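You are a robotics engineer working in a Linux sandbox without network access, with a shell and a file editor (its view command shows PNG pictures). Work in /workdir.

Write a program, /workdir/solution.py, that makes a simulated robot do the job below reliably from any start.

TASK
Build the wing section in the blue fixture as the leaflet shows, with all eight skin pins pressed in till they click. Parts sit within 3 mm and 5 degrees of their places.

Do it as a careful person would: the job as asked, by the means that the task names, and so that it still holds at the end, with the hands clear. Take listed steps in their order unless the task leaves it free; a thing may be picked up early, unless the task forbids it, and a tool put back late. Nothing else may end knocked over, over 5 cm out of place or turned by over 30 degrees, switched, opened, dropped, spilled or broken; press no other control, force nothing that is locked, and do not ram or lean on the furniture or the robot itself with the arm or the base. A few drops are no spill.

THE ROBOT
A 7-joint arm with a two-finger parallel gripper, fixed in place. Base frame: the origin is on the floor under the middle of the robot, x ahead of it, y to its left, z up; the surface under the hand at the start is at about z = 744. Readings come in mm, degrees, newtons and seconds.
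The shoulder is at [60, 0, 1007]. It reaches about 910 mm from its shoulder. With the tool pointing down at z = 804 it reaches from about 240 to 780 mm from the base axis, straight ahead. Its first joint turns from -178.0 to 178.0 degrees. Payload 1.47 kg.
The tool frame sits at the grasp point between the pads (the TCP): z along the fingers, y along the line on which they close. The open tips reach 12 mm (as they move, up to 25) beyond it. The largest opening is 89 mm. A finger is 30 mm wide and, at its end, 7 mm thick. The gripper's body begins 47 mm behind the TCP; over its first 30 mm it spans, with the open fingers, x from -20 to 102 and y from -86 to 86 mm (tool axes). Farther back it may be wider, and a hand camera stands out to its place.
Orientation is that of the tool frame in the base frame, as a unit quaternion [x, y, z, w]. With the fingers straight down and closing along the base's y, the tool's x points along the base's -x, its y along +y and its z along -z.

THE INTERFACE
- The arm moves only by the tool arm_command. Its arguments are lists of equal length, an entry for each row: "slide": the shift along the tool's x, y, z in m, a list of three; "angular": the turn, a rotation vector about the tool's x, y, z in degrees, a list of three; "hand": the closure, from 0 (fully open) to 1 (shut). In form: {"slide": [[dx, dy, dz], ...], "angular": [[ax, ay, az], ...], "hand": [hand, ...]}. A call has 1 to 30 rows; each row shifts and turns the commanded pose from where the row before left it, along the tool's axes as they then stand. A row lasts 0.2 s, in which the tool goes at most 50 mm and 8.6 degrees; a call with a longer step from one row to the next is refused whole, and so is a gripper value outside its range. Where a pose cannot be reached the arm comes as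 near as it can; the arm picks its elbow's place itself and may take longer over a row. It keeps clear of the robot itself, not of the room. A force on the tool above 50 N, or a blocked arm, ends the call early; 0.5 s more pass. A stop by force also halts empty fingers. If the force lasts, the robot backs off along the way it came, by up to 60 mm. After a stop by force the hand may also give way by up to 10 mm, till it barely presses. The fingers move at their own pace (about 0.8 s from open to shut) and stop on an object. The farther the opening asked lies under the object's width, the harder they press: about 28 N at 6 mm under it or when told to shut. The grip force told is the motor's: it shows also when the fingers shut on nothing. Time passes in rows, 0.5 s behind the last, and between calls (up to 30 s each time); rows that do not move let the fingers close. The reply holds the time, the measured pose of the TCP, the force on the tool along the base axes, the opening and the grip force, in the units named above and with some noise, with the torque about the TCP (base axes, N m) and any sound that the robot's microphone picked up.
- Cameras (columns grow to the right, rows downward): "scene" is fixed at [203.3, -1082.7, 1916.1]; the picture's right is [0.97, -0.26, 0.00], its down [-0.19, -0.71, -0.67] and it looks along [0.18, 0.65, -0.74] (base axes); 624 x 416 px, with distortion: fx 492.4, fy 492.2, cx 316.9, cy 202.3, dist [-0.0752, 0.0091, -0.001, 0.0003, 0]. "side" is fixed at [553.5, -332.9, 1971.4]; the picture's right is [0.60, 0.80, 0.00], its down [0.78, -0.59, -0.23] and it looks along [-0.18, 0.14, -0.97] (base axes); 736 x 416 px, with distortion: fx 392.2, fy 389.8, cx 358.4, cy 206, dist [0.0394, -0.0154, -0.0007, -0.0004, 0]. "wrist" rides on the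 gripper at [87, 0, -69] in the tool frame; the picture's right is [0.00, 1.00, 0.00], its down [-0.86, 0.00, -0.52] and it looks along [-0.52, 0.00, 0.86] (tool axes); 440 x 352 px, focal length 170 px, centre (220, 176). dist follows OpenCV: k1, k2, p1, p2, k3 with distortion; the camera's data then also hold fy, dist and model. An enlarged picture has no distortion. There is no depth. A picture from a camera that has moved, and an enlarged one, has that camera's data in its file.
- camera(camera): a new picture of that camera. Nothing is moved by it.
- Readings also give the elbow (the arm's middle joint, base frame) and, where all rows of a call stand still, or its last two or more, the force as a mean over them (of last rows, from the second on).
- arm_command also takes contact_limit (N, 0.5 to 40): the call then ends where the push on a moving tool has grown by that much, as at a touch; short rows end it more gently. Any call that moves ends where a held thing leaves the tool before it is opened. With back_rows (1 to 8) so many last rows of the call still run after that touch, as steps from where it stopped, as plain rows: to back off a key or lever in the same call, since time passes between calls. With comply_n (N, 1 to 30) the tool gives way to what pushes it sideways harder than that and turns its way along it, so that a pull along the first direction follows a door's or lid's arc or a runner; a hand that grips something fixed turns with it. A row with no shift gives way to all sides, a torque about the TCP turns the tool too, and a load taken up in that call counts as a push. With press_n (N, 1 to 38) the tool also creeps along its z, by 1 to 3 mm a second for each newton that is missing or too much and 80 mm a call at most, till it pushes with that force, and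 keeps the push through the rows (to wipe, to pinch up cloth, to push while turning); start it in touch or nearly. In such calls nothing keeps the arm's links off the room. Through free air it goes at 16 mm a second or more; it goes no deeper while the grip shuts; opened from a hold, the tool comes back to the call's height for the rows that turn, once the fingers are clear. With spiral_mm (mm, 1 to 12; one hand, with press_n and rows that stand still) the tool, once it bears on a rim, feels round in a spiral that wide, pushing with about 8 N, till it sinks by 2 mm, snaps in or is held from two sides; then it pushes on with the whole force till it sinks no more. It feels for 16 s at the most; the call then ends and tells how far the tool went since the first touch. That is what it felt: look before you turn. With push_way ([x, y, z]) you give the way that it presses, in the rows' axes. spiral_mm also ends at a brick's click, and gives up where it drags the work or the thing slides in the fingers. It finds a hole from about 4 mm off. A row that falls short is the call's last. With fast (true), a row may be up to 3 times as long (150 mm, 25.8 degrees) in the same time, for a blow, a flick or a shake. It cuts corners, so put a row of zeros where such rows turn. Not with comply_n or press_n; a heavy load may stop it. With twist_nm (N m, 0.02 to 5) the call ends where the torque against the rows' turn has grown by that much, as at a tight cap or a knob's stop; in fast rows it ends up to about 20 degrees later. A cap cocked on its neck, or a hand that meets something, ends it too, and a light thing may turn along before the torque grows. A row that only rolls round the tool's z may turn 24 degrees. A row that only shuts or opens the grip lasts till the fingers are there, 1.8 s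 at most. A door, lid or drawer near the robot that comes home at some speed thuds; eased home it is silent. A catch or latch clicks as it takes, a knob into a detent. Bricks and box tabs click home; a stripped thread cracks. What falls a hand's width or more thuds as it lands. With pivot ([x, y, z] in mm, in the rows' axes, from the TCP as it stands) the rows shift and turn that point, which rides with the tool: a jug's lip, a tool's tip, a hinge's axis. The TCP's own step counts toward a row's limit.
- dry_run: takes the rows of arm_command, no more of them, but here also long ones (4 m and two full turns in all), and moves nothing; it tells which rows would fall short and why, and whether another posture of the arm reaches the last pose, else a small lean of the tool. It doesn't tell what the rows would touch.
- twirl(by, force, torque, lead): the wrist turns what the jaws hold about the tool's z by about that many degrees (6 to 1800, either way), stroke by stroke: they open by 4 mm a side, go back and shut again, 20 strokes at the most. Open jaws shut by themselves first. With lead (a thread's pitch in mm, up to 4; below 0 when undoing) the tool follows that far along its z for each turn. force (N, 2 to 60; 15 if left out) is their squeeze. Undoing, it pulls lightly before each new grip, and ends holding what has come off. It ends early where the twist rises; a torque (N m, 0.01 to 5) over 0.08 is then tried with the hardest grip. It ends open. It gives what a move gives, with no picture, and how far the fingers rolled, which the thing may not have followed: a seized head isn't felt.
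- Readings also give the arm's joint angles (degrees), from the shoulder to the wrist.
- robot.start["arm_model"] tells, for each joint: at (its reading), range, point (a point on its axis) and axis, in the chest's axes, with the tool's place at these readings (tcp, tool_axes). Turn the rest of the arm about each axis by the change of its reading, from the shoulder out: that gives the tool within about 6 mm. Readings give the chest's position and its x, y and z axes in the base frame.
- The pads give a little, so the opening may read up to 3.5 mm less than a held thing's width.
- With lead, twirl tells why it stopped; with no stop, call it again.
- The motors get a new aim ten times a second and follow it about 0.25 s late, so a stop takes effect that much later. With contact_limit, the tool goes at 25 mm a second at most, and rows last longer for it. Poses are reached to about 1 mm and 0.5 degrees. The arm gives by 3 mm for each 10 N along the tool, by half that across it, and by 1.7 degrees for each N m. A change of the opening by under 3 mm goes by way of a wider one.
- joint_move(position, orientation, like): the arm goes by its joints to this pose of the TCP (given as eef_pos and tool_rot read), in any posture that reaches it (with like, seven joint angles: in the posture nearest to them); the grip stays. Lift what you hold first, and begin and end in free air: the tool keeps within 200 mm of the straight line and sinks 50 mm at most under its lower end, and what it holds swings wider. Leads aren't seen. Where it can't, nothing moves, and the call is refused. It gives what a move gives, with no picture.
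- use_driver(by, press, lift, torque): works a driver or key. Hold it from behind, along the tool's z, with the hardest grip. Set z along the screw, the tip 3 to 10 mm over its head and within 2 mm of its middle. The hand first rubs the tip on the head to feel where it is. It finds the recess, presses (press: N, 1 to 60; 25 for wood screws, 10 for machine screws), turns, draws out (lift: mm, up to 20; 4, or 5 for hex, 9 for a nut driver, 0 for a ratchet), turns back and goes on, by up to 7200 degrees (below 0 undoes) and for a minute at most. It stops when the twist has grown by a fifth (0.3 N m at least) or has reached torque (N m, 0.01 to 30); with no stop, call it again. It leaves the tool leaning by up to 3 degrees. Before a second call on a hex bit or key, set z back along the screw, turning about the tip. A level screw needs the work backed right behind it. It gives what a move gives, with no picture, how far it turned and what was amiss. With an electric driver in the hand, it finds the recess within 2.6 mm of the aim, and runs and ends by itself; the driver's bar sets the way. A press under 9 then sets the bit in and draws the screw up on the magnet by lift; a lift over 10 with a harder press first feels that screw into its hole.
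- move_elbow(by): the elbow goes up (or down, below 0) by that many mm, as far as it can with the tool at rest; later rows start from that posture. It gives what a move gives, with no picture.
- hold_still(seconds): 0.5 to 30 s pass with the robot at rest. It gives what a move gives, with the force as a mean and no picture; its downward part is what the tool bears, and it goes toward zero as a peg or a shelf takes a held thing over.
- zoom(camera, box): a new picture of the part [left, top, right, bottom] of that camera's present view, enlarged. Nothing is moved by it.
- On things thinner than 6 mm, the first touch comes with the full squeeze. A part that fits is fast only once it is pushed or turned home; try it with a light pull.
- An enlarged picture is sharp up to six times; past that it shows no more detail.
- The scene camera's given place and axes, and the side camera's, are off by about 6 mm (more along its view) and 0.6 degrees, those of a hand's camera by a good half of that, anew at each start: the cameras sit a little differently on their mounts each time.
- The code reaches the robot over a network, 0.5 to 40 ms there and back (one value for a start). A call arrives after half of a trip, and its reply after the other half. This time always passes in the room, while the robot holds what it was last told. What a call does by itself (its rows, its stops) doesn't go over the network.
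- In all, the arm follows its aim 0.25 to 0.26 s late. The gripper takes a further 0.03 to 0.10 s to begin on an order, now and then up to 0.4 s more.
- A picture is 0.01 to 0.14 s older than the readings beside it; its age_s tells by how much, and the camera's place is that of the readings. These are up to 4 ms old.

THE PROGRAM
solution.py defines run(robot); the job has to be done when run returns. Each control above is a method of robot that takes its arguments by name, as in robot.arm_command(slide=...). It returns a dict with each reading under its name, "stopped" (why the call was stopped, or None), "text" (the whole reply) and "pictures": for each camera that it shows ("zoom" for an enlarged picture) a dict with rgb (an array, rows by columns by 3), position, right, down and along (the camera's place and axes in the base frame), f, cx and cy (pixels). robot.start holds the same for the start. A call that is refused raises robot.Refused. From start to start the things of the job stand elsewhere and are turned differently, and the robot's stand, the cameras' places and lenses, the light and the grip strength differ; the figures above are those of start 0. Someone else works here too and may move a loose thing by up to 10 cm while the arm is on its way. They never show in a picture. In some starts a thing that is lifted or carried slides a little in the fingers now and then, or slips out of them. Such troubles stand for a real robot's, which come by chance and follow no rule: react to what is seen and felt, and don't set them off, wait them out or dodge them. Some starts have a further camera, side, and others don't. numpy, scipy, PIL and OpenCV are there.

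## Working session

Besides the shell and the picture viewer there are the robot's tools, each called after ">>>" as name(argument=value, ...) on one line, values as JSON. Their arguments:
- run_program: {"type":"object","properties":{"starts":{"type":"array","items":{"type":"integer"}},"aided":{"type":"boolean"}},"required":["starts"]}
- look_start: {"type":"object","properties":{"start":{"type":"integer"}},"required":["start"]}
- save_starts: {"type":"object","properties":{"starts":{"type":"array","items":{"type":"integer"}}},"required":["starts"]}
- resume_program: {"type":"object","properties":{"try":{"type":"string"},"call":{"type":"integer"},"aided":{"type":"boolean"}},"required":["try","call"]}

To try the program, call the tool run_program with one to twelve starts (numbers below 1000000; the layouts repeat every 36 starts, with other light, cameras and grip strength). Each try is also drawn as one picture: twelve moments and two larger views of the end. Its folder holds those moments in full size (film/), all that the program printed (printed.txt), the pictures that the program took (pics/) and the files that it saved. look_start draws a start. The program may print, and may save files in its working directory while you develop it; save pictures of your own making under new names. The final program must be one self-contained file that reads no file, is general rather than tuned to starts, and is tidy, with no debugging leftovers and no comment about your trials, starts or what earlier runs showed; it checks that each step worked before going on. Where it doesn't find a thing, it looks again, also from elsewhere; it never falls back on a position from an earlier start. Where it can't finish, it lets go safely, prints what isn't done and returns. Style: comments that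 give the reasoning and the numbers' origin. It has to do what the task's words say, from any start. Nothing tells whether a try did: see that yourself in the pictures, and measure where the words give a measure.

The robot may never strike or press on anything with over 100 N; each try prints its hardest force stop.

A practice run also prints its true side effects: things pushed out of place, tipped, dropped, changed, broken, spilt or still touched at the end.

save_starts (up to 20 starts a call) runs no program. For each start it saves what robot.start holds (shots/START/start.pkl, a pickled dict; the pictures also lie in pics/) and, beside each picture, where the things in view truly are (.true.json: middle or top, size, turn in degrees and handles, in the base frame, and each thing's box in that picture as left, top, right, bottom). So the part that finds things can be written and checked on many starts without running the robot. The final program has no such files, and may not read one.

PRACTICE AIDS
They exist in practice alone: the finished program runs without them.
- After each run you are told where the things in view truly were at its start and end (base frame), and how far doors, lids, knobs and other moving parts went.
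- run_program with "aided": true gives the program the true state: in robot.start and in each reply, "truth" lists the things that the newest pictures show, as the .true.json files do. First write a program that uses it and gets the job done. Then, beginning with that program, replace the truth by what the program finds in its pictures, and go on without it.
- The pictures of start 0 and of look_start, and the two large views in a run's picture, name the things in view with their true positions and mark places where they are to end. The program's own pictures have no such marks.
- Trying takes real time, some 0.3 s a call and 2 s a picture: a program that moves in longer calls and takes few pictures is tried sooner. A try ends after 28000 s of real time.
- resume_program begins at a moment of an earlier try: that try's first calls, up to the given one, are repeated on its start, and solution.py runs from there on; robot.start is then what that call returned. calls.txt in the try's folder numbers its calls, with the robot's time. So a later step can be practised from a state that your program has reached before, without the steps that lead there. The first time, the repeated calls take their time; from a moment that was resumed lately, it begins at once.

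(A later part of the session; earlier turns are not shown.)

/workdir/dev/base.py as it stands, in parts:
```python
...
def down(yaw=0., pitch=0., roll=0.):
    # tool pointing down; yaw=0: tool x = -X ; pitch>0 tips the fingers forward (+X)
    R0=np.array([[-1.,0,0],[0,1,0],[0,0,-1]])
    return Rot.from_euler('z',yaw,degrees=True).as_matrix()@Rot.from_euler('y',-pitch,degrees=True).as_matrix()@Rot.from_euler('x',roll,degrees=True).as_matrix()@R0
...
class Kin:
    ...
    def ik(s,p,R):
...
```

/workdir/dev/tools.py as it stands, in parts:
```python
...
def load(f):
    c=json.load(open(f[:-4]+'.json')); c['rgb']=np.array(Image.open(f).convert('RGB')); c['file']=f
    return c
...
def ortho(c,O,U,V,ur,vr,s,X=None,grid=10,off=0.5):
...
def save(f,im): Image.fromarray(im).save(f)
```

```bash
cd /workdir; cat > dev/aided.py <<'EOF'
def Rz(a): return Rot.from_euler('z',a,degrees=True).as_matrix()
class A2:
    def __init__(s,robot):
        s.r=robot; s.hand=0.; s.k=Kin(robot.start); s.take(robot.start); s.ap,s.aR=s.p,s.R; s.log=[]
    def take(s,r):
        s.last=r
        s.p=np.array(r['eef_pos'],float); s.R=Rot.from_quat(r['tool_rot']).as_matrix(); s.F=np.array(r['contact_force']); s.gap=r['finger_gap']
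        ex=[l for l in r['text'].split('\n') if l.split(':')[0] not in ('time_s','eef_pos','tool_rot','contact_force','wrist_torque','finger_gap','gripper_force','joint angles','elbow','chest position','chest axes',"joints allow a turn about the tool's z of")]
        if ex: print('   TEXT',r['time_s'],ex,[k for k in r if k not in ('time_s','eef_pos','tool_rot','contact_force','wrist_torque','finger_gap','gripper_force','joint angles','elbow','chest position','chest axes',"joints allow a turn about the tool's z of",'text','pictures','truth','stopped')])
        return r
    def go(s,p,R=None,step=40.,ang=7.,**kw):
        p=np.array(p,float); R=s.aR if R is None else R
        rv=Rot.from_matrix(s.aR.T@R).as_rotvec(degrees=True)
        n=max(1,int(np.ceil(max(np.linalg.norm(p-s.ap)/step,np.linalg.norm(rv)/ang))))
        d=(p-s.ap)/n; Rc=s.aR.copy(); sl=[];an=[]
        for i in range(n):
            sl.append((Rc.T@d/1000).tolist()); an.append((rv/n).tolist())
            Rc=Rc@Rot.from_rotvec(rv/n,degrees=True).as_matrix()
        for i in range(0,n,30):
            r=s.take(s.r.arm_command(slide=sl[i:i+30],angular=an[i:i+30],hand=[s.hand]*len(sl[i:i+30]),**kw))
            if r['stopped']: break
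        s.ap,s.aR=(s.p,s.R) if r['stopped'] or 'press_n' in kw else (p,R)
        return r
    def settle(s,p,R,tol=0.45,n=4):
        for i in range(n):
            e=p-s.p; w=Rot.from_matrix(R@s.R.T).as_rotvec(degrees=True)
            if np.linalg.norm(e[:2])<tol and abs(e[2])<1 and np.abs(w).max()<0.3: break
            s.go(s.ap+0.7*e,Rot.from_rotvec(0.7*w,degrees=True).as_matrix()@s.aR)
    def jm(s,p,R):
        q,e=s.k.ik(np.array(p,float),R)
        r=s.take(s.r.joint_move(position=[float(x) for x in p],orientation=Rot.from_matrix(R).as_quat().tolist(),like=q.tolist()))
        s.ap,s.aR=(s.p,s.R) if r['stopped'] else (np.array(p,float),R)
    def grip(s,g):
        s.hand=1-g/88.7
        s.take(s.r.arm_command(slide=[[0,0,0]],angular=[[0,0,0]],hand=[s.hand]))
    def st(s,tag): print(tag,s.last['time_s'],s.p,'F',s.F,'T',s.last['wrist_torque'],'gap',s.gap,s.last['gripper_force'])
def run(robot):
    a=A2(robot)
    def truth(name): 
        return [t for t in robot.camera(camera='scene')['truth'] if t['name']==name]
    def show(name,tag):
        T=[t for t in a.last['truth'] if t['name']==name]
        if T:
            t=min(T,key=lambda t:np.linalg.norm(t['centre']-a.p)); print('    ',tag,name,t['centre'],'rel',(t['centre']-a.p).round(1),t['yaw'],t['tilt'],'gap',a.gap)
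    T=robot.start['truth']; ribs=[t for t in T if t['name']=='wing rib']
    yaw=ribs[0]['yaw']+90; RF=Rz(yaw); rc=np.mean([t['centre'] for t in ribs],0)
    W=rc+RF@[-0.5,-265.5,0]; W[2]=752
    def pick(name,P,R,g,zc):
        a.grip(g); a.jm([P[0],P[1],zc],R); a.go(P+[0,0,35]); a.settle(P+[0,0,35],R); a.go(a.ap-[0,0,35],step=10,contact_limit=8); a.st('down'); p=a.p.copy(); a.grip(0); a.st('grasp'); show(name,'grasped')
        a.go([a.ap[0],a.ap[1],zc],step=25); show(name,'lifted'); return p-P
    def place(name,P,R,zc,h,g,f=15):
        a.jm([P[0],P[1],zc],R); show(name,'carried'); a.go(P+[0,0,h]); a.settle(P+[0,0,h],R); a.st('hover'); show(name,'hover')
        a.go(a.ap-[0,0,h+5],step=5,contact_limit=f); a.st('in'); print('    left',(a.p-P).round(1)); show(name,'in')
        if name=='skin pin':
            for k in range(4):
                a.go(a.ap-[0,0,2],step=1); a.st('push'); 
                if a.F[2]>38: break
            show(name,'pushed')
        a.grip(g); a.go([a.ap[0],a.ap[1],zc],step=25); show(name,'left')
    Rd=down(180+yaw)
    for i,t in enumerate(sorted(ribs,key=lambda t:(RF.T@t['centre'])[1])):
        print('RIB',i)
        P=np.array(t['centre'])+RF@[-3,0,0]; P[2]=798
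        e=pick('wing rib',P,Rd,20,880)
        place('wing rib',W+RF@[8.1+(RF.T@e)[0],-96+48*i,50+e[2]],Rd,880,16,20)
    for name,g,zg,zp,xs,h in (('wing spar',28,778,52,(-60,60),40),('stringer',26,767,65,(-20,20),16)):
        for x in xs:
            t=[t for t in truth(name) if t['centre'][2]<770][0]
            print(name,t)
            y=(t['yaw']-yaw+90)%180-90+yaw
            u=Rz(y)@[1,0,0]; P=np.array(t['centre'])-24*u; P[2]=zg
            e=pick(name,P,down(180+y),g,890)
            place(name,W+RF@[x,-24+e@u,zp+e[2]],down(270+yaw),890,h,g)
    t=truth('skin panel')[0]; y=(t['yaw']-yaw+90)%180-90+yaw; u=Rz(y)@[1,0,0]
    P=np.array(t['centre']); P[2]=772
    e=pick('skin panel',P,down(180+y),45,880)
    place('skin panel',W+RF@[0,e@u,82+e[2]],down(270+yaw),880,18,45)
    pins=[t for t in T if t['name']=='skin pin']; p0=min([t['centre'] for t in pins],key=lambda c:(RF.T@c)[0])
    for i in range(8):
        print('PIN',i)
        P=np.array(p0)+RF@[36*i,0,0]; P[2]=790
        e=pick('skin pin',P,Rd,26,915)
        place('skin pin',W+RF@[(-60,60)[i//4]+(RF.T@e)[0],-72+48*(i%4),52+32+e[2]],Rd,915,16,26,f=12)
    a.jm(W+[0,0,250],Rd); robot.camera(camera='wrist')
EOF
cat dev/base.py dev/aided.py > solution.py
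```

```text
(no output)
```

>>> run_program(starts=[9], aided=true)

```text
start 9: the program ran to its end; ended at 428 s after 347 calls; force stops 3, the hardest at 58 N; side effects: none; picture: runs/008_start9/film.png
truly, at the start (base frame, mm): wing rib middle [452.0, 388.0, 773.0], turned -90.0 degrees; wing rib middle [452.0, 354.0, 773.0], turned -90.0 degrees; wing rib middle [452.0, 320.0, 773.0], turned -90.0 degrees; wing rib middle [452.0, 286.0, 773.0], turned -90.0 degrees; wing rib middle [452.0, 252.0, 773.0], turned -90.0 degrees; wing spar middle [463.0, -116.0, 758.0], turned 3.0 degrees; stringer middle [454.0, 539.0, 746.0], turned 2.0 degrees; wing spar middle [504.0, -166.0, 758.0], turned -1.0 degrees; stringer middle [465.0, 467.0, 746.0], turned -15.0 degrees; skin panel middle [482.0, -292.0, 754.0], turned 5.0 degrees; skin pin middle [324.0, -402.0, 771.0], turned 0.0 degrees; skin pin middle [360.0, -402.0, 771.0], turned 0.0 degrees; skin pin middle [396.0, -402.0, 771.0], turned 0.0 degrees; skin pin middle [432.0, -402.0, 771.0], turned 0.0 degrees; skin pin middle [468.0, -402.0, 771.0], turned 0.0 degrees; skin pin middle [504.0, -402.0, 771.0], turned 0.0 degrees
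truly, at the end (base frame, mm): wing rib middle [462.0, 151.0, 777.0], turned -90.0 degrees; wing rib middle [462.0, 103.0, 777.0], turned -90.0 degrees; wing rib middle [462.0, 55.0, 777.0], turned -90.0 degrees; wing rib middle [462.0, 7.0, 777.0], turned -90.0 degrees; wing rib middle [462.0, -41.0, 777.0], turned -90.0 degrees; wing spar middle [463.0, -116.0, 758.0], turned 3.0 degrees; stringer middle [429.0, 55.0, 796.0], turned 90.0 degrees; wing spar middle [504.0, -166.0, 758.0], turned -1.0 degrees; stringer middle [470.0, 55.0, 803.0], turned 90.0 degrees; skin panel middle [449.0, 55.0, 823.0], turned 90.0 degrees; skin pin middle [392.0, -12.0, 818.0], turned 14.0 degrees; skin pin middle [384.0, 26.0, 817.0], turned 44.0 degrees; skin pin middle [384.0, 82.0, 816.0], turned -48.0 degrees; skin pin middle [384.0, 132.0, 817.0], turned -79.0 degrees; skin pin middle [503.0, -22.0, 831.0], turned -21.0 degrees; skin pin middle [503.0, 33.0, 831.0], turned -24.0 degrees
-0.03, 0.04, -0.01] gap 25.4 0.0
   TEXT 408.7 ['mean force: [-0.02, -0.32, -0.08]', 'stops so far: 3, the hardest at 58 N'] ['mean force', 'stops so far']
grasp 408.7 [ 575.7 -401.4  791.9] F [ 0.6 -0.5  0. ] T [0.02, -0.02, 0.01] gap 11.8 22.9
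     grasped skin pin [503.0, -13.0, 831.0] rel [-72.7 388.4  39.1] -25.0 30 gap 11.8
   TEXT 411.0 ['stops so far: 3, the hardest at 58 N'] ['stops so far']
     lifted skin pin [503.0, -13.0, 831.0] rel [-73.9 389.5 -84.9] -25.0 30 gap 11.8
   TEXT 413.6 ['stops so far: 3, the hardest at 58 N'] ['stops so far']
     carried skin pin [503.0, 29.0, 831.0] rel [ -9.  -96.  -84.3] -13.0 28 gap 11.8
   TEXT 414.6 ['stops so far: 3, the hardest at 58 N'] ['stops so far']
   TEXT 415.3 ['stops so far: 3, the hardest at 58 N'] ['stops so far']
   TEXT 416.1 ['stops so far: 3, the hardest at 58 N'] ['stops so far']
   TEXT 416.8 ['stops so far: 3, the hardest at 58 N'] ['stops so far']
   TEXT 417.5 ['stops so far: 3, the hardest at 58 N'] ['stops so far']
hover 417.5 [510.4 126.5 853.2] F [-7.8 -0.4 -0.3] T [0.02, 0.21, 0.0] gap 11.8 22.9
     hover skin pin [503.0, 28.0, 831.0] rel [ -7.4 -98.5 -22.2] -14.0 28 gap 11.8
   TEXT 419.1 ['stops so far: 3, the hardest at 58 N'] ['stops so far']
in 419.1 [513.4 126.6 837.9] F [-4.1 -1.5  6. ] T [-0.01, 0.18, 0.01] gap 11.8 22.8
    left [ 2.   0.1 -0.2]
     in skin pin [519.0, 30.0, 818.0] rel [  5.6 -96.6 -19.9] -17.0 30 gap 11.8
   TEXT 420.0 ['stops so far: 3, the hardest at 58 N'] ['stops so far']
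push 420.0 [513.7 126.7 837.7] F [-5.9 -0.8  8.8] T [-0.02, 0.18, -0.03] gap 11.8 23.4
   TEXT 421.0 ['stops so far: 3, the hardest at 58 N'] ['stops so far']
push 421.0 [513.9 126.7 837.5] F [-8.6 -1.6 13.1] T [-0.08, 0.21, -0.03] gap 11.8 23.0
   TEXT 421.9 ['stops so far: 3, the hardest at 58 N'] ['stops so far']
push 421.9 [514.2 126.9 837.3] F [-8.6 -1.5 15.4] T [-0.09, 0.26, 0.04] gap 11.8 22.9
   TEXT 422.9 ['stops so far: 3, the hardest at 58 N'] ['stops so far']
push 422.9 [514.7 126.9 837. ] F [-8.6 -1.1 18.1] T [-0.02, 0.24, 0.02] gap 11.8 22.4
     pushed skin pin [519.0, 30.0, 818.0] rel [  4.3 -96.9 -19. ] -18.0 31 gap 11.8
   TEXT 424.4 ['mean force: [0.34, 0.51, 2.46]', 'stops so far: 3, the hardest at 58 N'] ['mean force', 'stops so far']
   TEXT 426.5 ['stops so far: 3, the hardest at 58 N'] ['stops so far']
     left skin pin [503.0, 33.0, 831.0] rel [-12.2 -93.2 -84.2] -24.0 27 gap 25.8
   TEXT 427.6 ['stops so far: 3, the hardest at 58 N'] ['stops so far']
```

```bash
cd /workdir; D=$(ls -d runs/*|tail -1); echo $D; head -c 19000 $D/printed.txt
```

```text
runs/008_start9
RIB 0
   TEXT 1.4 ['mean force: [-0.13, -0.2, -0.03]'] ['mean force']
down 10.9 [449.4 251.7 798.7] F [ 0.1 -0.5 -0.1] T [0.0, 0.0, 0.01] gap 20.2 0.0
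   TEXT 12.0 ['mean force: [0.14, 0.04, 0.1]'] ['mean force']
grasp 12.0 [449.3 251.8 798.5] F [-0.6  0.1  0.3] T [-0.01, 0.04, -0.01] gap 6.0 22.3
     grasped wing rib [452.0, 252.0, 773.0] rel [  2.7   0.2 -25.5] -90.0 0 gap 6.0
     lifted wing rib [451.0, 252.0, 855.0] rel [  3.3   0.1 -25.1] -90.0 0 gap 6.0
     carried wing rib [464.0, -41.0, 854.0] rel [  3.5  -0.4 -25.6] -90.0 1 gap 6.0
hover 20.3 [460.5 -41.4 818.4] F [-0.8 -0.3 -0.3] T [0.0, 0.0, -0.01] gap 6.0 23.0
     hover wing rib [464.0, -41.0, 793.0] rel [  3.5   0.4 -25.4] -90.0 1 gap 6.0
   TEXT 22.2 ["stopped in row 5: the force on the tool changed by as much as was asked; the commanded pose now lies on the row's line, as far along as the tool got"] ['stopped in row 5']
in 22.2 [459.8 -41.4 802.4] F [-2.8  0.2  1.2] T [-0.01, -0.05, 0.03] gap 6.0 22.8
    left [-0.2  0.1 -0.3]
     in wing rib [463.0, -41.0, 777.0] rel [  3.2   0.4 -25.4] -90.0 0 gap 6.0
   TEXT 23.6 ['mean force: [-0.05, 0.14, 0.4]'] ['mean force']
     left wing rib [463.0, -41.0, 777.0] rel [   4.9    0.4 -104.8] -90.0 0 gap 20.1
RIB 1
   TEXT 25.7 ['mean force: [0.0, 0.18, 0.2]'] ['mean force']
down 34.6 [450.  286.1 799.1] F [ 0.4 -0.4  0.7] T [0.01, 0.01, 0.01] gap 20.1 0.0
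   TEXT 35.8 ['mean force: [0.02, 0.26, 0.34]'] ['mean force']
grasp 35.8 [450.1 286.4 799.2] F [ 0.5 -0.3 -0.3] T [0.02, 0.09, 0.0] gap 6.1 22.5
     grasped wing rib [452.0, 286.0, 773.0] rel [  1.9  -0.4 -26.2] -90.0 1 gap 6.1
     lifted wing rib [450.0, 285.0, 855.0] rel [  2.   -0.5 -26.4] -90.0 0 gap 6.1
     carried wing rib [463.0, 6.0, 854.0] rel [  2.3   0.  -26.1] -90.0 0 gap 6.1
hover 40.5 [460.7   6.1 819.7] F [-0.3 -0.3 -0.8] T [0.0, 0.01, 0.0] gap 6.1 22.5
     hover wing rib [463.0, 6.0, 794.0] rel [  2.3  -0.1 -25.7] -90.0 0 gap 6.1
in 42.1 [460.8   6.5 803.1] F [-3.1  2.1  9.3] T [0.04, 0.19, -0.01] gap 6.1 22.7
    left [0.2 0.  0. ]
     in wing rib [463.0, 6.0, 777.0] rel [  2.2  -0.5 -26.1] -90.0 0 gap 6.1
   TEXT 43.9 ['mean force: [-0.11, 0.11, 0.04]'] ['mean force']
     left wing rib [463.0, 7.0, 777.0] rel [   3.1    2.1 -102.7] -90.0 0 gap 19.9
RIB 2
   TEXT 45.9 ['mean force: [0.21, 0.0, -0.04]'] ['mean force']
down 52.3 [450.3 320.2 796. ] F [0.3 0.2 0.5] T [0.0, 0.02, 0.01] gap 19.9 0.1
   TEXT 53.4 ['mean force: [0.14, -0.17, 0.19]'] ['mean force']
grasp 53.4 [450.2 320.2 797.4] F [-0.3 -0.3  0.7] T [0.02, 0.03, -0.02] gap 5.9 22.2
     grasped wing rib [453.0, 320.0, 773.0] rel [  2.8  -0.2 -24.4] -90.0 1 gap 5.9
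     lifted wing rib [452.0, 319.0, 856.0] rel [  2.6  -0.1 -23.8] -90.0 0 gap 5.9
     carried wing rib [463.0, 56.0, 856.0] rel [  2.1   0.4 -24.1] -90.0 0 gap 5.9
hover 61.6 [461.9  53.4 816.5] F [ 0.  -0.5 -1.9] T [-0.01, -0.02, -0.02] gap 5.9 22.7
     hover wing rib [464.0, 54.0, 792.0] rel [  2.1   0.6 -24.5] -90.0 1 gap 5.9
   TEXT 63.3 ["stopped in row 5: the force on the tool changed by as much as was asked; the commanded pose now lies on the row's line, as far along as the tool got"] ['stopped in row 5']
in 63.3 [460.9  54.4 801.3] F [-2.8  1.2  2.3] T [0.02, -0.04, 0.0] gap 5.9 23.2
    left [-0.  -0.1  1.3]
     in wing rib [463.0, 54.0, 777.0] rel [  2.1  -0.4 -24.3] -90.0 1 gap 5.9
   TEXT 65.1 ['mean force: [-0.19, 0.14, -0.03]'] ['mean force']
     left wing rib [463.0, 55.0, 777.0] rel [   2.3    1.4 -102.9] -90.0 0 gap 20.1
RIB 3
   TEXT 67.2 ['mean force: [0.28, 0.01, 0.12]'] ['mean force']
down 75.2 [446.8 354.3 797.9] F [-0.4 -0.2  0.3] T [-0.01, -0.02, 0.01] gap 20.1 0.1
   TEXT 76.2 ['mean force: [0.22, 0.12, -0.08]'] ['mean force']
grasp 76.2 [446.8 354.3 797.8] F [0.3 0.1 0.3] T [0.03, 0.1, 0.02] gap 5.8 22.8
     grasped wing rib [452.0, 354.0, 773.0] rel [  5.2  -0.3 -24.8] -90.0 0 gap 5.8
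     lifted wing rib [455.0, 353.0, 858.0] rel [  5.6   0.5 -24.2] -90.0 0 gap 5.8
     carried wing rib [464.0, 104.0, 855.0] rel [  6.1  -0.3 -24.6] -90.0 0 gap 5.8
hover 84.3 [457.4 102.9 817.5] F [-0.1 -0.4 -1. ] T [0.0, -0.02, 0.02] gap 5.8 22.6
     hover wing rib [463.0, 103.0, 793.0] rel [  5.6   0.1 -24.5] -90.0 0 gap 5.8
   TEXT 86.1 ["stopped in row 5: the force on the tool changed by as much as was asked; the commanded pose now lies on the row's line, as far along as the tool got"] ['stopped in row 5']
in 86.1 [457.3 102.5 801.6] F [-1.  1.  1.] T [-0.02, -0.1, 0.02] gap 5.8 22.5
    left [-0.1  0.  -0.3]
     in wing rib [463.0, 103.0, 777.0] rel [  5.7   0.5 -24.6] -90.0 0 gap 5.8
   TEXT 87.1 ['mean force: [0.24, -0.23, 0.18]'] ['mean force']
     left wing rib [463.0, 103.0, 777.0] rel [   6.2   -1.7 -103.9] -90.0 0 gap 20.2
RIB 4
   TEXT 89.2 ['mean force: [-0.31, 0.46, 0.4]'] ['mean force']
down 97.9 [449.1 387.5 797.4] F [-1.1  0.3 -0.4] T [0.02, -0.03, -0.01] gap 20.2 0.0
   TEXT 99.0 ['mean force: [0.1, 0.14, 0.17]'] ['mean force']
grasp 99.0 [449.2 387.7 797.6] F [0.2 0.7 0.1] T [-0.01, 0.0, -0.02] gap 6.3 22.3
     grasped wing rib [452.0, 388.0, 773.0] rel [  2.8   0.3 -24.6] -90.0 0 gap 6.3
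     lifted wing rib [451.0, 387.0, 856.0] rel [  3.1  -0.2 -24.4] -90.0 0 gap 6.3
     carried wing rib [464.0, 152.0, 856.0] rel [  3.7   0.1 -24.2] -90.0 0 gap 6.3
hover 106.4 [459.3 150.3 817.4] F [ 0.1  0.6 -1.6] T [0.02, 0.02, -0.03] gap 6.3 22.1
     hover wing rib [463.0, 150.0, 793.0] rel [  3.7  -0.3 -24.4] -90.0 0 gap 6.3
in 107.9 [459.5 150.9 801.5] F [-3.5 -1.8  9.5] T [-0.02, -0.02, -0.05] gap 6.3 22.3
    left [-0.2  0.4  0.1]
     in wing rib [463.0, 151.0, 777.0] rel [  3.5   0.1 -24.5] -90.0 0 gap 6.3
   TEXT 109.7 ['mean force: [-0.15, -0.19, 0.08]'] ['mean force']
     left wing rib [463.0, 151.0, 777.0] rel [   4.9    1.  -103.2] -90.0 0 gap 20.0
wing spar {'name': 'wing spar', 'centre': [463.0, -116.0, 758.0], 'size': [244.0, 14.0, 36.0], 'yaw': 3.0, 'tilt': 0, 'foot_top_z': [740.0, 776.0]}
   TEXT 112.1 ['mean force: [0.09, -0.11, 0.23]'] ['mean force']
   TEXT 118.9 ['stops so far: 1, the hardest at 56 N', 'stopped in row 1: the force on the tool passed its limit at 56 N (the readings are from after the stop); the commanded pose is now the measured one'] ['stops so far', 'stopped in row 1']
down 118.9 [ 442. -114.  818.] F [-2.5 -1.7  5.1] T [0.16, 0.07, 0.08] gap 33.1 0.1
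   TEXT 120.1 ['mean force: [-0.85, -0.04, 2.06]', 'stops so far: 1, the hardest at 56 N'] ['mean force', 'stops so far']
grasp 120.1 [ 442.2 -113.4  816.9] F [ 0.7 -1.  -0.2] T [-0.01, 0.02, 0.0] gap 0.1 18.2
     grasped wing spar [463.0, -116.0, 758.0] rel [ 20.8  -2.6 -58.9] 3.0 0 gap 0.1
   TEXT 121.2 ['stops so far: 1, the hardest at 56 N'] ['stops so far']
     lifted wing spar [463.0, -116.0, 758.0] rel [  21.    -2.7 -130.8] 3.0 0 gap 0.1
   TEXT 123.2 ['stops so far: 1, the hardest at 56 N'] ['stops so far']
     carried wing spar [463.0, -116.0, 758.0] rel [  71.7 -150.1 -132.6] 3.0 0 gap 0.1
   TEXT 124.0 ['stops so far: 1, the hardest at 56 N'] ['stops so far']
   TEXT 124.7 ['stops so far: 1, the hardest at 56 N'] ['stops so far']
   TEXT 125.4 ['stops so far: 1, the hardest at 56 N'] ['stops so far']
   TEXT 126.3 ['stops so far: 1, the hardest at 56 N'] ['stops so far']
   TEXT 127.1 ['stops so far: 1, the hardest at 56 N'] ['stops so far']
hover 127.1 [391.6  33.3 883.9] F [ 0.4  0.2 -0.4] T [-0.02, 0.03, -0.01] gap 0.1 18.4
     hover wing spar [463.0, -116.0, 758.0] rel [  71.4 -149.3 -125.9] 3.0 0 gap 0.1
   TEXT 129.4 ['stops so far: 1, the hardest at 56 N'] ['stops so far']
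in 129.4 [391.1  33.3 838.8] F [ 0.4 -0.1 -0.4] T [-0.01, 0.0, 0.03] gap 0.1 17.8
    left [-0.4 -0.3 -5.2]
     in wing spar [463.0, -116.0, 758.0] rel [  71.9 -149.3  -80.8] 3.0 0 gap 0.1
   TEXT 130.6 ['mean force: [-0.05, -0.08, 0.09]', 'stops so far: 1, the hardest at 56 N'] ['mean force', 'stops so far']
   TEXT 131.7 ['stops so far: 1, the hardest at 56 N'] ['stops so far']
     left wing spar [463.0, -116.0, 758.0] rel [  72.5 -149.9 -131.6] 3.0 0 gap 28.1
wing spar {'name': 'wing spar', 'centre': [463.0, -116.0, 758.0], 'size': [244.0, 14.0, 36.0], 'yaw': 3.0, 'tilt': 0, 'foot_top_z': [740.0, 776.0]}
   TEXT 132.5 ['mean force: [-0.32, -0.04, -0.02]', 'stops so far: 1, the hardest at 56 N'] ['mean force', 'stops so far']
   TEXT 134.5 ['stops so far: 1, the hardest at 56 N'] ['stops so far']
   TEXT 135.7 ['stops so far: 2, the hardest at 56 N', 'stopped in row 2: the force on the tool passed its limit at 50 N (the readings are from after the stop); the commanded pose is now the measured one'] ['stops so far', 'stopped in row 2']
   TEXT 136.4 ['stops so far: 2, the hardest at 56 N'] ['stops so far']
   TEXT 137.2 ['stops so far: 2, the hardest at 56 N'] ['stops so far']
   TEXT 138.0 ['stops so far: 2, the hardest at 56 N'] ['stops so far']
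   TEXT 138.8 ['stops so far: 2, the hardest at 56 N'] ['stops so far']
   TEXT 139.7 ['stops so far: 3, the hardest at 58 N', 'stopped in row 1: the force on the tool passed its limit at 58 N (the readings are from after the stop); the commanded pose is now the measured one'] ['stops so far', 'stopped in row 1']
down 139.7 [ 438.9 -117.9  818.2] F [-3.2 -1.7  3.8] T [0.08, 0.01, 0.05] gap 33.1 0.0
   TEXT 140.6 ['mean force: [-0.75, 0.19, 1.19]', 'stops so far: 3, the hardest at 58 N'] ['mean force', 'stops so far']
grasp 140.6 [ 440.  -117.1  818.2] F [-0.1 -0.9  0.3] T [-0.01, -0.03, -0.02] gap 0.1 17.9
     grasped wing spar [463.0, -116.0, 758.0] rel [ 23.    1.1 -60.2] 3.0 0 gap 0.1
   TEXT 141.9 ['stops so far: 3, the hardest at 58 N'] ['stops so far']
     lifted wing spar [463.0, -116.0, 758.0] rel [  23.     1.  -131.9] 3.0 0 gap 0.1
   TEXT 144.1 ['stops so far: 3, the hardest at 58 N'] ['stops so far']
     carried wing spar [463.0, -116.0, 758.0] rel [ -48.7 -147.2 -132.3] 3.0 0 gap 0.1
   TEXT 144.8 ['stops so far: 3, the hardest at 58 N'] ['stops so far']
   TEXT 145.6 ['stops so far: 3, the hardest at 58 N'] ['stops so far']
   TEXT 146.3 ['stops so far: 3, the hardest at 58 N'] ['stops so far']
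   TEXT 147.1 ['stops so far: 3, the hardest at 58 N'] ['stops so far']
hover 147.1 [511.6  30.3 883.6] F [ 0.7  0.  -0.2] T [-0.04, 0.03, 0.07] gap 0.1 18.1
     hover wing spar [463.0, -116.0, 758.0] rel [ -48.6 -146.3 -125.6] 3.0 0 gap 0.1
   TEXT 149.4 ['stops so far: 3, the hardest at 58 N'] ['stops so far']
in 149.4 [510.7  30.6 839.1] F [ 0.5 -0.6 -0.6] T [0.03, 0.01, 0.02] gap 0.1 18.7
    left [-0.8  0.3 -5.1]
     in wing spar [463.0, -116.0, 758.0] rel [ -47.7 -146.6  -81.1] 3.0 0 gap 0.1
   TEXT 150.5 ['mean force: [0.04, 0.14, -0.15]', 'stops so far: 3, the hardest at 58 N'] ['mean force', 'stops so far']
   TEXT 151.7 ['stops so far: 3, the hardest at 58 N'] ['stops so far']
     left wing spar [463.0, -116.0, 758.0] rel [ -49.8 -145.4 -131.7] 3.0 0 gap 28.1
stringer {'name': 'stringer', 'centre': [454.0, 539.0, 746.0], 'size': [244.0, 12.0, 12.0], 'yaw': 2.0, 'tilt': 0, 'foot_top_z': [740.0, 752.0]}
   TEXT 153.0 ['mean force: [0.14, 0.47, 0.06]', 'stops so far: 3, the hardest at 58 N'] ['mean force', 'stops so far']
   TEXT 156.5 ['stops so far: 3, the hardest at 58 N'] ['stops so far']
   TEXT 157.8 ['stops so far: 3, the hardest at 58 N'] ['stops so far']
   TEXT 159.7 ['stops so far: 3, the hardest at 58 N'] ['stops so far']
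down 159.7 [429.9 538.8 767.6] F [ 0.4 -0.1 -0.3] T [-0.01, 0.01, 0.0] gap 26.1 0.0
   TEXT 161.0 ['mean force: [0.0, 0.17, 0.27]', 'stops so far: 3, the hardest at 58 N'] ['mean force', 'stops so far']
grasp 161.0 [429.9 538.9 767.7] F [-0.1  0.1  0. ] T [0.01, -0.01, 0.04] gap 12.1 22.7
     grasped stringer [454.0, 540.0, 746.0] rel [ 24.1   1.1 -21.7] 2.0 0 gap 12.1
   TEXT 162.6 ['stops so far: 3, the hardest at 58 N'] ['stops so far']
     lifted stringer [453.0, 539.0, 867.0] rel [ 23.6   0.7 -21.9] 2.0 0 gap 12.1
   TEXT 166.0 ['stops so far: 3, the hardest at 58 N'] ['stops so far']
     carried stringer [432.0, 54.0, 868.0] rel [  0.3  24.1 -21.9] 90.0 0 gap 12.1
   TEXT 167.0 ['stops so far: 3, the hardest at 58 N'] ['stops so far']
   TEXT 167.7 ['stops so far: 3, the hardest at 58 N'] ['stops so far']
hover 167.7 [431.5  30.5 834.2] F [-0.1  0.6 -0.5] T [-0.03, -0.03, 0.01] gap 12.1 23.0
     hover stringer [432.0, 54.0, 812.0] rel [  0.5  23.5 -22.2] 90.0 0 gap 12.1
   TEXT 169.1 ['stops so far: 3, the hardest at 58 N', "stopped in row 4: the force on the tool changed by as much as was asked; the commanded pose now lies on the row's line, as far along as the tool got"] ['stops so far', 'stopped in row 4']
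in 169.1 [431.3  30.5 828.5] F [0.1 0.1 1. ] T [-0.03, -0.01, 0.0] gap 12.1 23.0
    left [-0.2  0.1 10.9]
     in stringer [431.0, 54.0, 807.0] rel [ -0.3  23.5 -21.5] 90.0 1 gap 12.1
   TEXT 170.0 ['mean force: [-0.35, 0.03, -0.2]', 'stops so far: 3, the hardest at 58 N'] ['mean force', 'stops so far']
   TEXT 171.2 ['stops so far: 3, the hardest at 58 N'] ['stops so far']
     left stringer [430.0, 55.0, 796.0] rel [ -1.7  25.5 -93.6] 90.0 0 gap 25.9
stringer {'name': 'stringer', 'centre': [465.0, 467.0, 746.0], 'size': [244.0, 12.0, 12.0], 'yaw': -15.0, 'tilt': 0, 'foot_top_z': [740.0, 752.0]}
   TEXT 171.9 ['mean force: [0.02, -0.26, -0.23]', 'stops so far: 3, the hardest at 58 N'] ['mean force', 'stops so far']
   TEXT 175.6 ['stops so far: 3, the hardest at 58 N'] ['stops so far']
   TEXT 176.9 ['stops so far: 3, the hardest at 58 N'] ['stops so far']
   TEXT 177.7 ['stops so far: 3, the hardest at 58 N'] ['stops so far']
   TEXT 178.4 ['stops so far: 3, the hardest at 58 N'] ['stops so far']
   TEXT 179.2 ['stops so far: 3, the hardest at 58 N'] ['stops so far']
   TEXT 181.1 ['stops so far: 3, the hardest at 58 N'] ['stops so far']
down 181.1 [441.1 474.4 767.5] F [0.1 0.1 0.3] T [-0.02, 0.03, -0.03] gap 25.9 0.1
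   TEXT 182.2 ['mean force: [0.11, 0.08, 0.05]', 'stops so far: 3, the hardest at 58 N'] ['mean force', 'stops so far']
grasp 182.2 [441.2 474.4 768.4] F [-0.3 -0.2 -0.4] T [-0.02, -0.04, -0.02] gap 11.9 23.7
     grasped stringer [465.0, 468.0, 746.0] rel [ 23.8  -6.4 -22.4] -15.0 0 gap 11.9
   TEXT 183.8 ['stops so far: 3, the hardest at 58 N'] ['stops so far']
     lifted stringer [466.0, 467.0, 868.0] rel [ 23.7  -5.9 -22.2] -15.0 0 gap 11.9
   TEXT 187.5 ['stops so far: 3, the hardest at 58 N'] ['stops so far']
     carried stringer [472.0, 53.0, 868.0] rel [ -0.3  23.7 -22.8] 90.0 0 gap 11.9
   TEXT 188.4 ['stops so far: 3, the hardest at 58 N'] ['stops so far']
   TEXT 189.3 ['stops so far: 3, the hardest at 58 N'] ['stops so far']
   TEXT 190.1 ['stops so far: 3, the hardest at 58 N'] ['stops so far']
   TEXT 190.8 ['stops so far: 3, the hardest at 58 N'] ['stops so far']
   TEXT 191.5 ['stops so far: 3, the hardest at 58 N'] ['stops so far']
hover 191.5 [472.1  29.3 833.6] F [-0.3 -0.2 -0.8] T [-0.02, 0.01, -0.04] gap 11.9 22.6
     hover stringer [472.0, 54.0, 811.0] rel [ -0.1  24.7 -22.6] 90.0 0 gap 11.9
   TEXT 192.9 ['stops so far: 3, the hardest at 58 N', "stopped in row 4: the force on the tool changed by as much as was asked; the commanded pose now lies on the row's line, as far along as the tool got"] ['stops so far', 'stopped in row 4']
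in 192.9 [472.9  28.9 830. ] F [-0.6 -0.6  0.8] T [-0.02, -0.01, -0.02] gap 11.9 22.9
    left [ 1.4 -0.6 12.5]
     in stringer [473.0, 53.0, 808.0] rel [  0.1  24.1 -22. ] 90.0 1 gap 11.9
   TEXT 193.8 ['mean force: [-0.06, 0.11, -0.06]', 'stops so far: 3, the hardest at 58 N'] ['mean force', 'stops so far']
   TEXT 195.0 ['stops so far: 3, the hardest at 58 N'] ['stops so far']
     left stringer [470.0, 55.0, 803.0] rel [ -2.   25.7 -86.6] 90.0 41 gap 25.8
   TEXT 196.0 ['mean force: [-0.05, 0.19, -0.13]', 'stops so far: 3, the hardest at 58 N'] ['mean force', 'stops so far']
   TEXT 198.4 ['stops so far: 3, the hardest at 58 N'] ['stops so far']
   TEXT 200.1 ['stops so far: 3, the hardest at 58 N'] ['stops so far']
   TEXT 202.0 ['stops so far: 3, the hardest at 58 N'] ['stops so far']
down 202.0 [ 482.3 -291.1  772. ] F [-0.2  0.1 -0.3] T [0.0, 0.0, -0.02] gap 45.2 0.0
   TEXT 203.2 ['mean force: [-0.11, -0.17, 0.16]', 'stops so far: 3, the hardest at 58 N'] ['mean force', 'stops so far']
grasp 203.2 [ 482.5 -291.2  772.3] F [-0.4  0.   1.2] T [-0.07, -0.03, 0.14] gap 22.2 22.7
     grasped skin panel [482.0, -291.0, 754.0] rel [ -0.5   0.2 -18.3] 5.0 0 gap 22.2
   TEXT 204.8 ['stops so far: 3, the hardest at 58 N'] ['stops so far']
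     lifted skin panel [482.0, -291.0, 864.0] rel [ -1.    0.1 -18.1] 5.0 0 gap 22.2
   TEXT 207.2 ['stops so far: 3, the hardest at 58 N'] ['stops so far']
     carried skin panel [452.0, 53.0, 862.0] rel [  0.1  -1.  -18.2] 89.0 0 gap 22.2
   TEXT 208.7 ['stops so far: 3, the hardest at 58 N'] ['stops so far']
hover 208.7 [451.3  54.5 851.2] F [ 0.  -0.5 -3. ] T [-0.01, -0.01, 0.0] gap 22.2 23.0
     hover skin panel [451.0, 54.0, 833.0] rel [ -0.3  -0.5 -18.2] 89.0 0 gap 22.2
   TEXT 210.1 ['stops so far: 3, the hardest at 58 N', "stopped in row 5: the force on the tool changed by as much as was asked; the commanded pose now lies on the row's line, as far along as the tool got"] ['stops so far', 'stopped in row 5']
in 210.1 [452.6  55.  846. ] F [-0.2  0.1 -1.4] T [-0.03, -0.01, -0.07] gap 22.2 22.8
    left [ 1.1  0.1 12. ]
     in skin panel [453.0, 54.0, 828.0] rel [  0.4  -1.  -18. ] 89.0 2 gap 22.2
   TEXT 211.3 ['mean force: [-0.31, 0.28, -0.4]', 'stops so far: 3, the hardest at 58 N'] ['mean force', 'stops so far']
   TEXT 212.2 ['stops so far: 3, the hardest at 58 N'] ['stops so far']
     left skin panel [451.0, 54.0, 827.0] rel [ -1.2  -1.6 -53. ] 89.0 8 gap 45.2
PIN 0
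   TEXT 213.4 ['mean force: [0.06, 0.09, -0.18]', 'stops so far: 3, the hardest at 58 N'] ['mean force', 'stops so far']
   TEXT 215.5 ['stops so far: 3, the hardest at 58 N'] ['stops so far']
   TEXT 216.6 ['stops so far: 3, the hardest at 58 N'] ['stops so far']
   TEXT 217.4 ['stops so far: 3, the hardest at 58 N'] ['stops so far']
   TEXT 219.3 ['stops so far: 3, the hardest at 58 N'] ['stops so far']
down 219.3 [ 323.4 -401.1  789.6] F [-0.2 -0.4  0.6] T [-0.01, -0.01, 0.01] gap 26.6 0.0
   TEXT 220.5 ['mean force: [0.15, 0.08, 0.11]', 'stops so far: 3, the hardest at 58 N'] ['mean force', 'stops so far']
grasp 220.5 [ 323.3 -401.1  789.5] F [-0.4  0.1  0.3] T [0.02, 0.03, 0.01] gap 11.9 22.7
     grasped skin pin [324.0, -401.0, 772.0] rel [  0.7   0.1 -17.5] 0.0 0 gap 11.9
   TEXT 222.2 ['stops so far: 3, the hardest at 58 N'] ['stops so far']
     lifted skin pin [323.0, -400.0, 897.0] rel [  0.5   0.5 -18.1] 0.0 0 gap 11.9
   TEXT 224.8 ['stops so far: 3, the hardest at 58 N'] ['stops so far']
     carried skin pin [392.0, -19.0, 897.0] rel [  0.5  -0.4 -18.1] 0.0 0 gap 11.9
   TEXT 225.9 ['stops so far: 3, the hardest at 58 N'] ['stops so far']
   TEXT 227.4 ['stops so far: 3, the hardest at 58 N'] ['stops so far']
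   TEXT 228.1 ['stops so far: 3, the hardest at 58 N'] ['stops so far']
   TEXT 228.9 ['stops so far: 3, the ha
```

```bash
cd /workdir; grep -v "TEXT.*\['\(mean force\|stops so far\)'\(, 'stops so far'\)\?\]$" runs/008_start9/printed.txt | sed -n '/PIN 0/,/PIN 2/p' | cut -c1-260
```

```text
PIN 0
down 219.3 [ 323.4 -401.1  789.6] F [-0.2 -0.4  0.6] T [-0.01, -0.01, 0.01] gap 26.6 0.0
grasp 220.5 [ 323.3 -401.1  789.5] F [-0.4  0.1  0.3] T [0.02, 0.03, 0.01] gap 11.9 22.7
     grasped skin pin [324.0, -401.0, 772.0] rel [  0.7   0.1 -17.5] 0.0 0 gap 11.9
     lifted skin pin [323.0, -400.0, 897.0] rel [  0.5   0.5 -18.1] 0.0 0 gap 11.9
     carried skin pin [392.0, -19.0, 897.0] rel [  0.5  -0.4 -18.1] 0.0 0 gap 11.9
hover 229.6 [390.  -17.2 851.2] F [-0.5  0.3 -0.9] T [0.02, 0.01, 0.0] gap 11.9 22.9
     hover skin pin [391.0, -17.0, 833.0] rel [  1.    0.2 -18.2] 0.0 0 gap 11.9
   TEXT 231.5 ['stops so far: 3, the hardest at 58 N', "stopped in row 5: the force on the tool changed by as much as was asked; the commanded pose now lies on the row's line, as far along as the tool got"] ['stops so far', 'stopped in row 5']
in 231.5 [390.9 -16.6 835.2] F [-0.3  0.6  1.9] T [0.05, 0.01, 0.0] gap 11.9 23.0
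    left [ 0.   0.9 -0.4]
     in skin pin [392.0, -17.0, 817.0] rel [  1.1  -0.4 -18.2] 0.0 0 gap 11.9
push 232.4 [391.  -16.7 835. ] F [-2.1  2.8  5.7] T [0.14, 0.0, -0.01] gap 11.9 23.2
push 233.4 [391.1 -16.7 834.9] F [-3.7  2.9  9.1] T [0.09, 0.04, 0.0] gap 11.9 23.2
push 234.3 [391.3 -16.7 834.8] F [-5.3  3.6 14.9] T [0.13, 0.08, 0.01] gap 11.9 22.7
push 235.3 [391.9 -17.1 832.8] F [-5.1  2.5 15.8] T [0.13, 0.05, 0.03] gap 11.9 23.3
     pushed skin pin [392.0, -17.0, 817.0] rel [  0.1   0.1 -15.8] 0.0 3 gap 11.9
     left skin pin [385.0, -13.0, 817.0] rel [ -5.7   3.2 -97.8] -43.0 28 gap 25.6
PIN 1
down 245.5 [ 359.6 -400.5  789.5] F [ 0.2 -0.1  0.8] T [0.0, 0.05, -0.04] gap 25.6 0.1
grasp 246.6 [ 359.9 -401.   790.6] F [ 0.8 -0.4  1.3] T [-0.01, -0.02, 0.02] gap 11.9 22.8
     grasped skin pin [360.0, -401.0, 772.0] rel [  0.1   0.  -18.6] 0.0 1 gap 11.9
     lifted skin pin [361.0, -402.0, 895.0] rel [  0.7  -0.2 -19.2] 0.0 1 gap 11.9
     carried skin pin [391.0, 31.0, 896.0] rel [ -0.1   0.3 -19. ] 0.0 1 gap 11.9
hover 254.1 [391.2  30.7 851.9] F [-0.5 -0.2 -0.1] T [-0.01, -0.03, -0.04] gap 11.9 22.7
     hover skin pin [391.0, 31.0, 833.0] rel [ -0.2   0.3 -18.9] 0.0 0 gap 11.9
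in 255.7 [392.1  31.1 835.5] F [-1.9 -0.9  8.6] T [-0.02, -0.07, 0.01] gap 11.9 22.9
    left [1.  0.6 0. ]
     in skin pin [392.0, 31.0, 816.0] rel [ -0.1  -0.1 -19.5] 0.0 1 gap 11.9
push 256.6 [392.5  31.2 835.1] F [-5.   0.3 15. ] T [-0.02, 0.05, 0.03] gap 11.9 23.3
push 257.6 [392.4  31.1 834. ] F [-6.9  0.7 17.1] T [0.01, 0.06, 0.02] gap 11.9 22.7
push 258.5 [391.9  30.9 832.2] F [-5.3  0.  16.7] T [-0.02, -0.01, -0.03] gap 11.9 22.8
push 259.5 [392.   30.9 832.2] F [-7.3  0.9 20.9] T [-0.01, 0.05, 0.03] gap 11.9 22.7
     pushed skin pin [391.0, 31.0, 815.0] rel [ -1.    0.1 -17.2] 0.0 9 gap 11.9
     left skin pin [391.0, 31.0, 818.0] rel [  2.    1.2 -97.3] 0.0 8 gap 25.5
PIN 2
```

View /workdir/runs/008_start9/film.png

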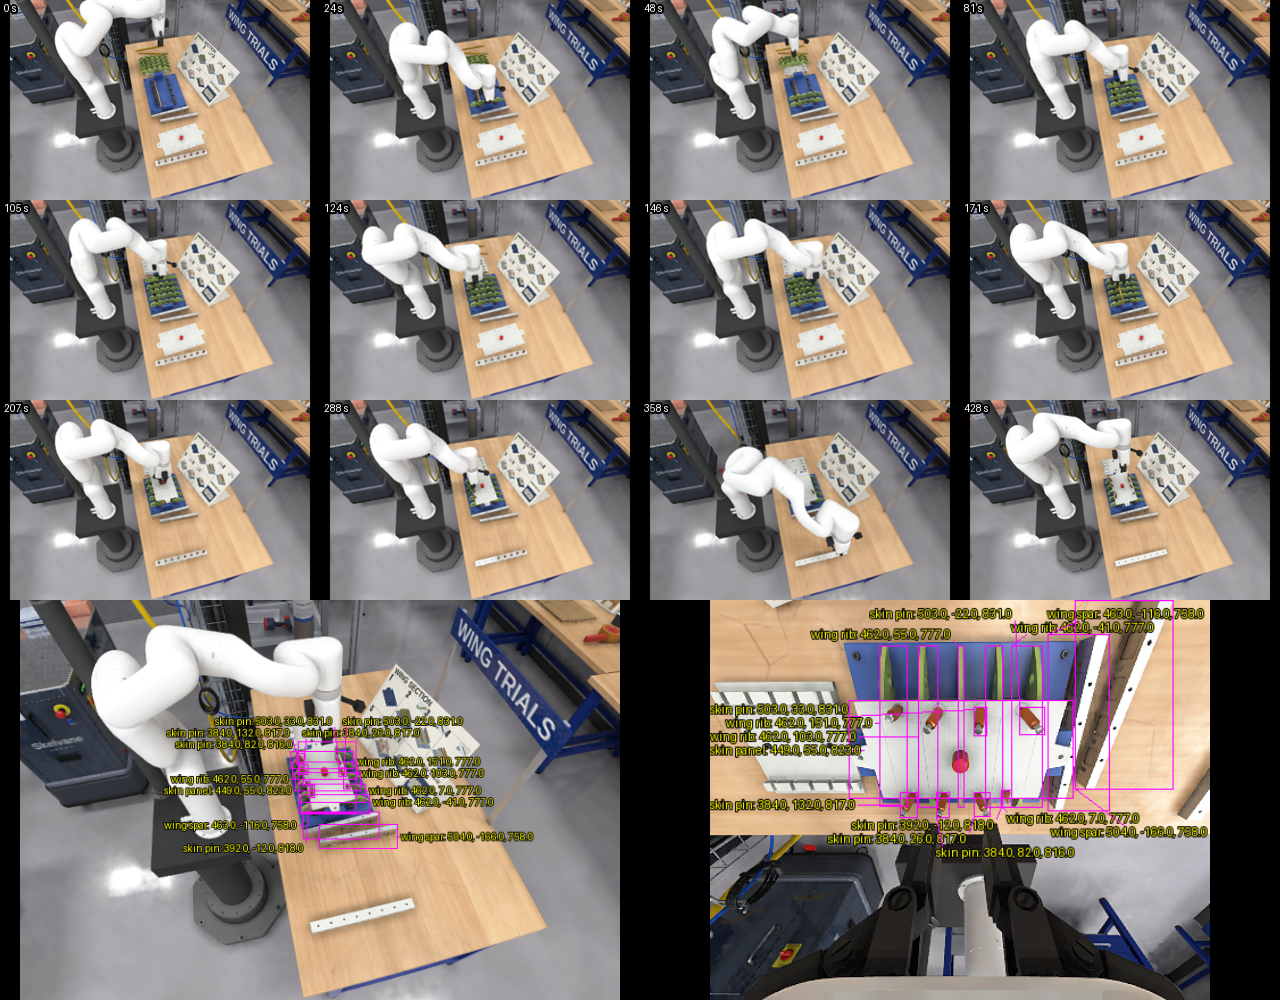

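```bash
cd /workdir/dev; cat > m4.py <<'EOF'
from tools import *
from base import down
D='../runs/006_start0/pics/'
L=lambda n:load(D+n+'_zoom.png')
R=down(256); p=np.array([399.8,-99.6,949.4])
s=4
ims=[ortho(L(n),p+R@[-15,0,0],R[:,1],R[:,2],(-100,100),(-110,45),s,None,grid=10) for n in ('011','017','023')]
R=down(166)
ims.append(ortho(L('027'),p+R@[0,10,0],R[:,0],R[:,2],(-80,120),(-110,45),s,None,grid=10))
im=np.vstack([np.hstack(ims[:2]),np.hstack(ims[2:])])
im=(255*(im/255.)**0.6).astype(np.uint8)
save('../pics/a.png',im)
EOF
python3 m4.py
```

```text
(no output)
```

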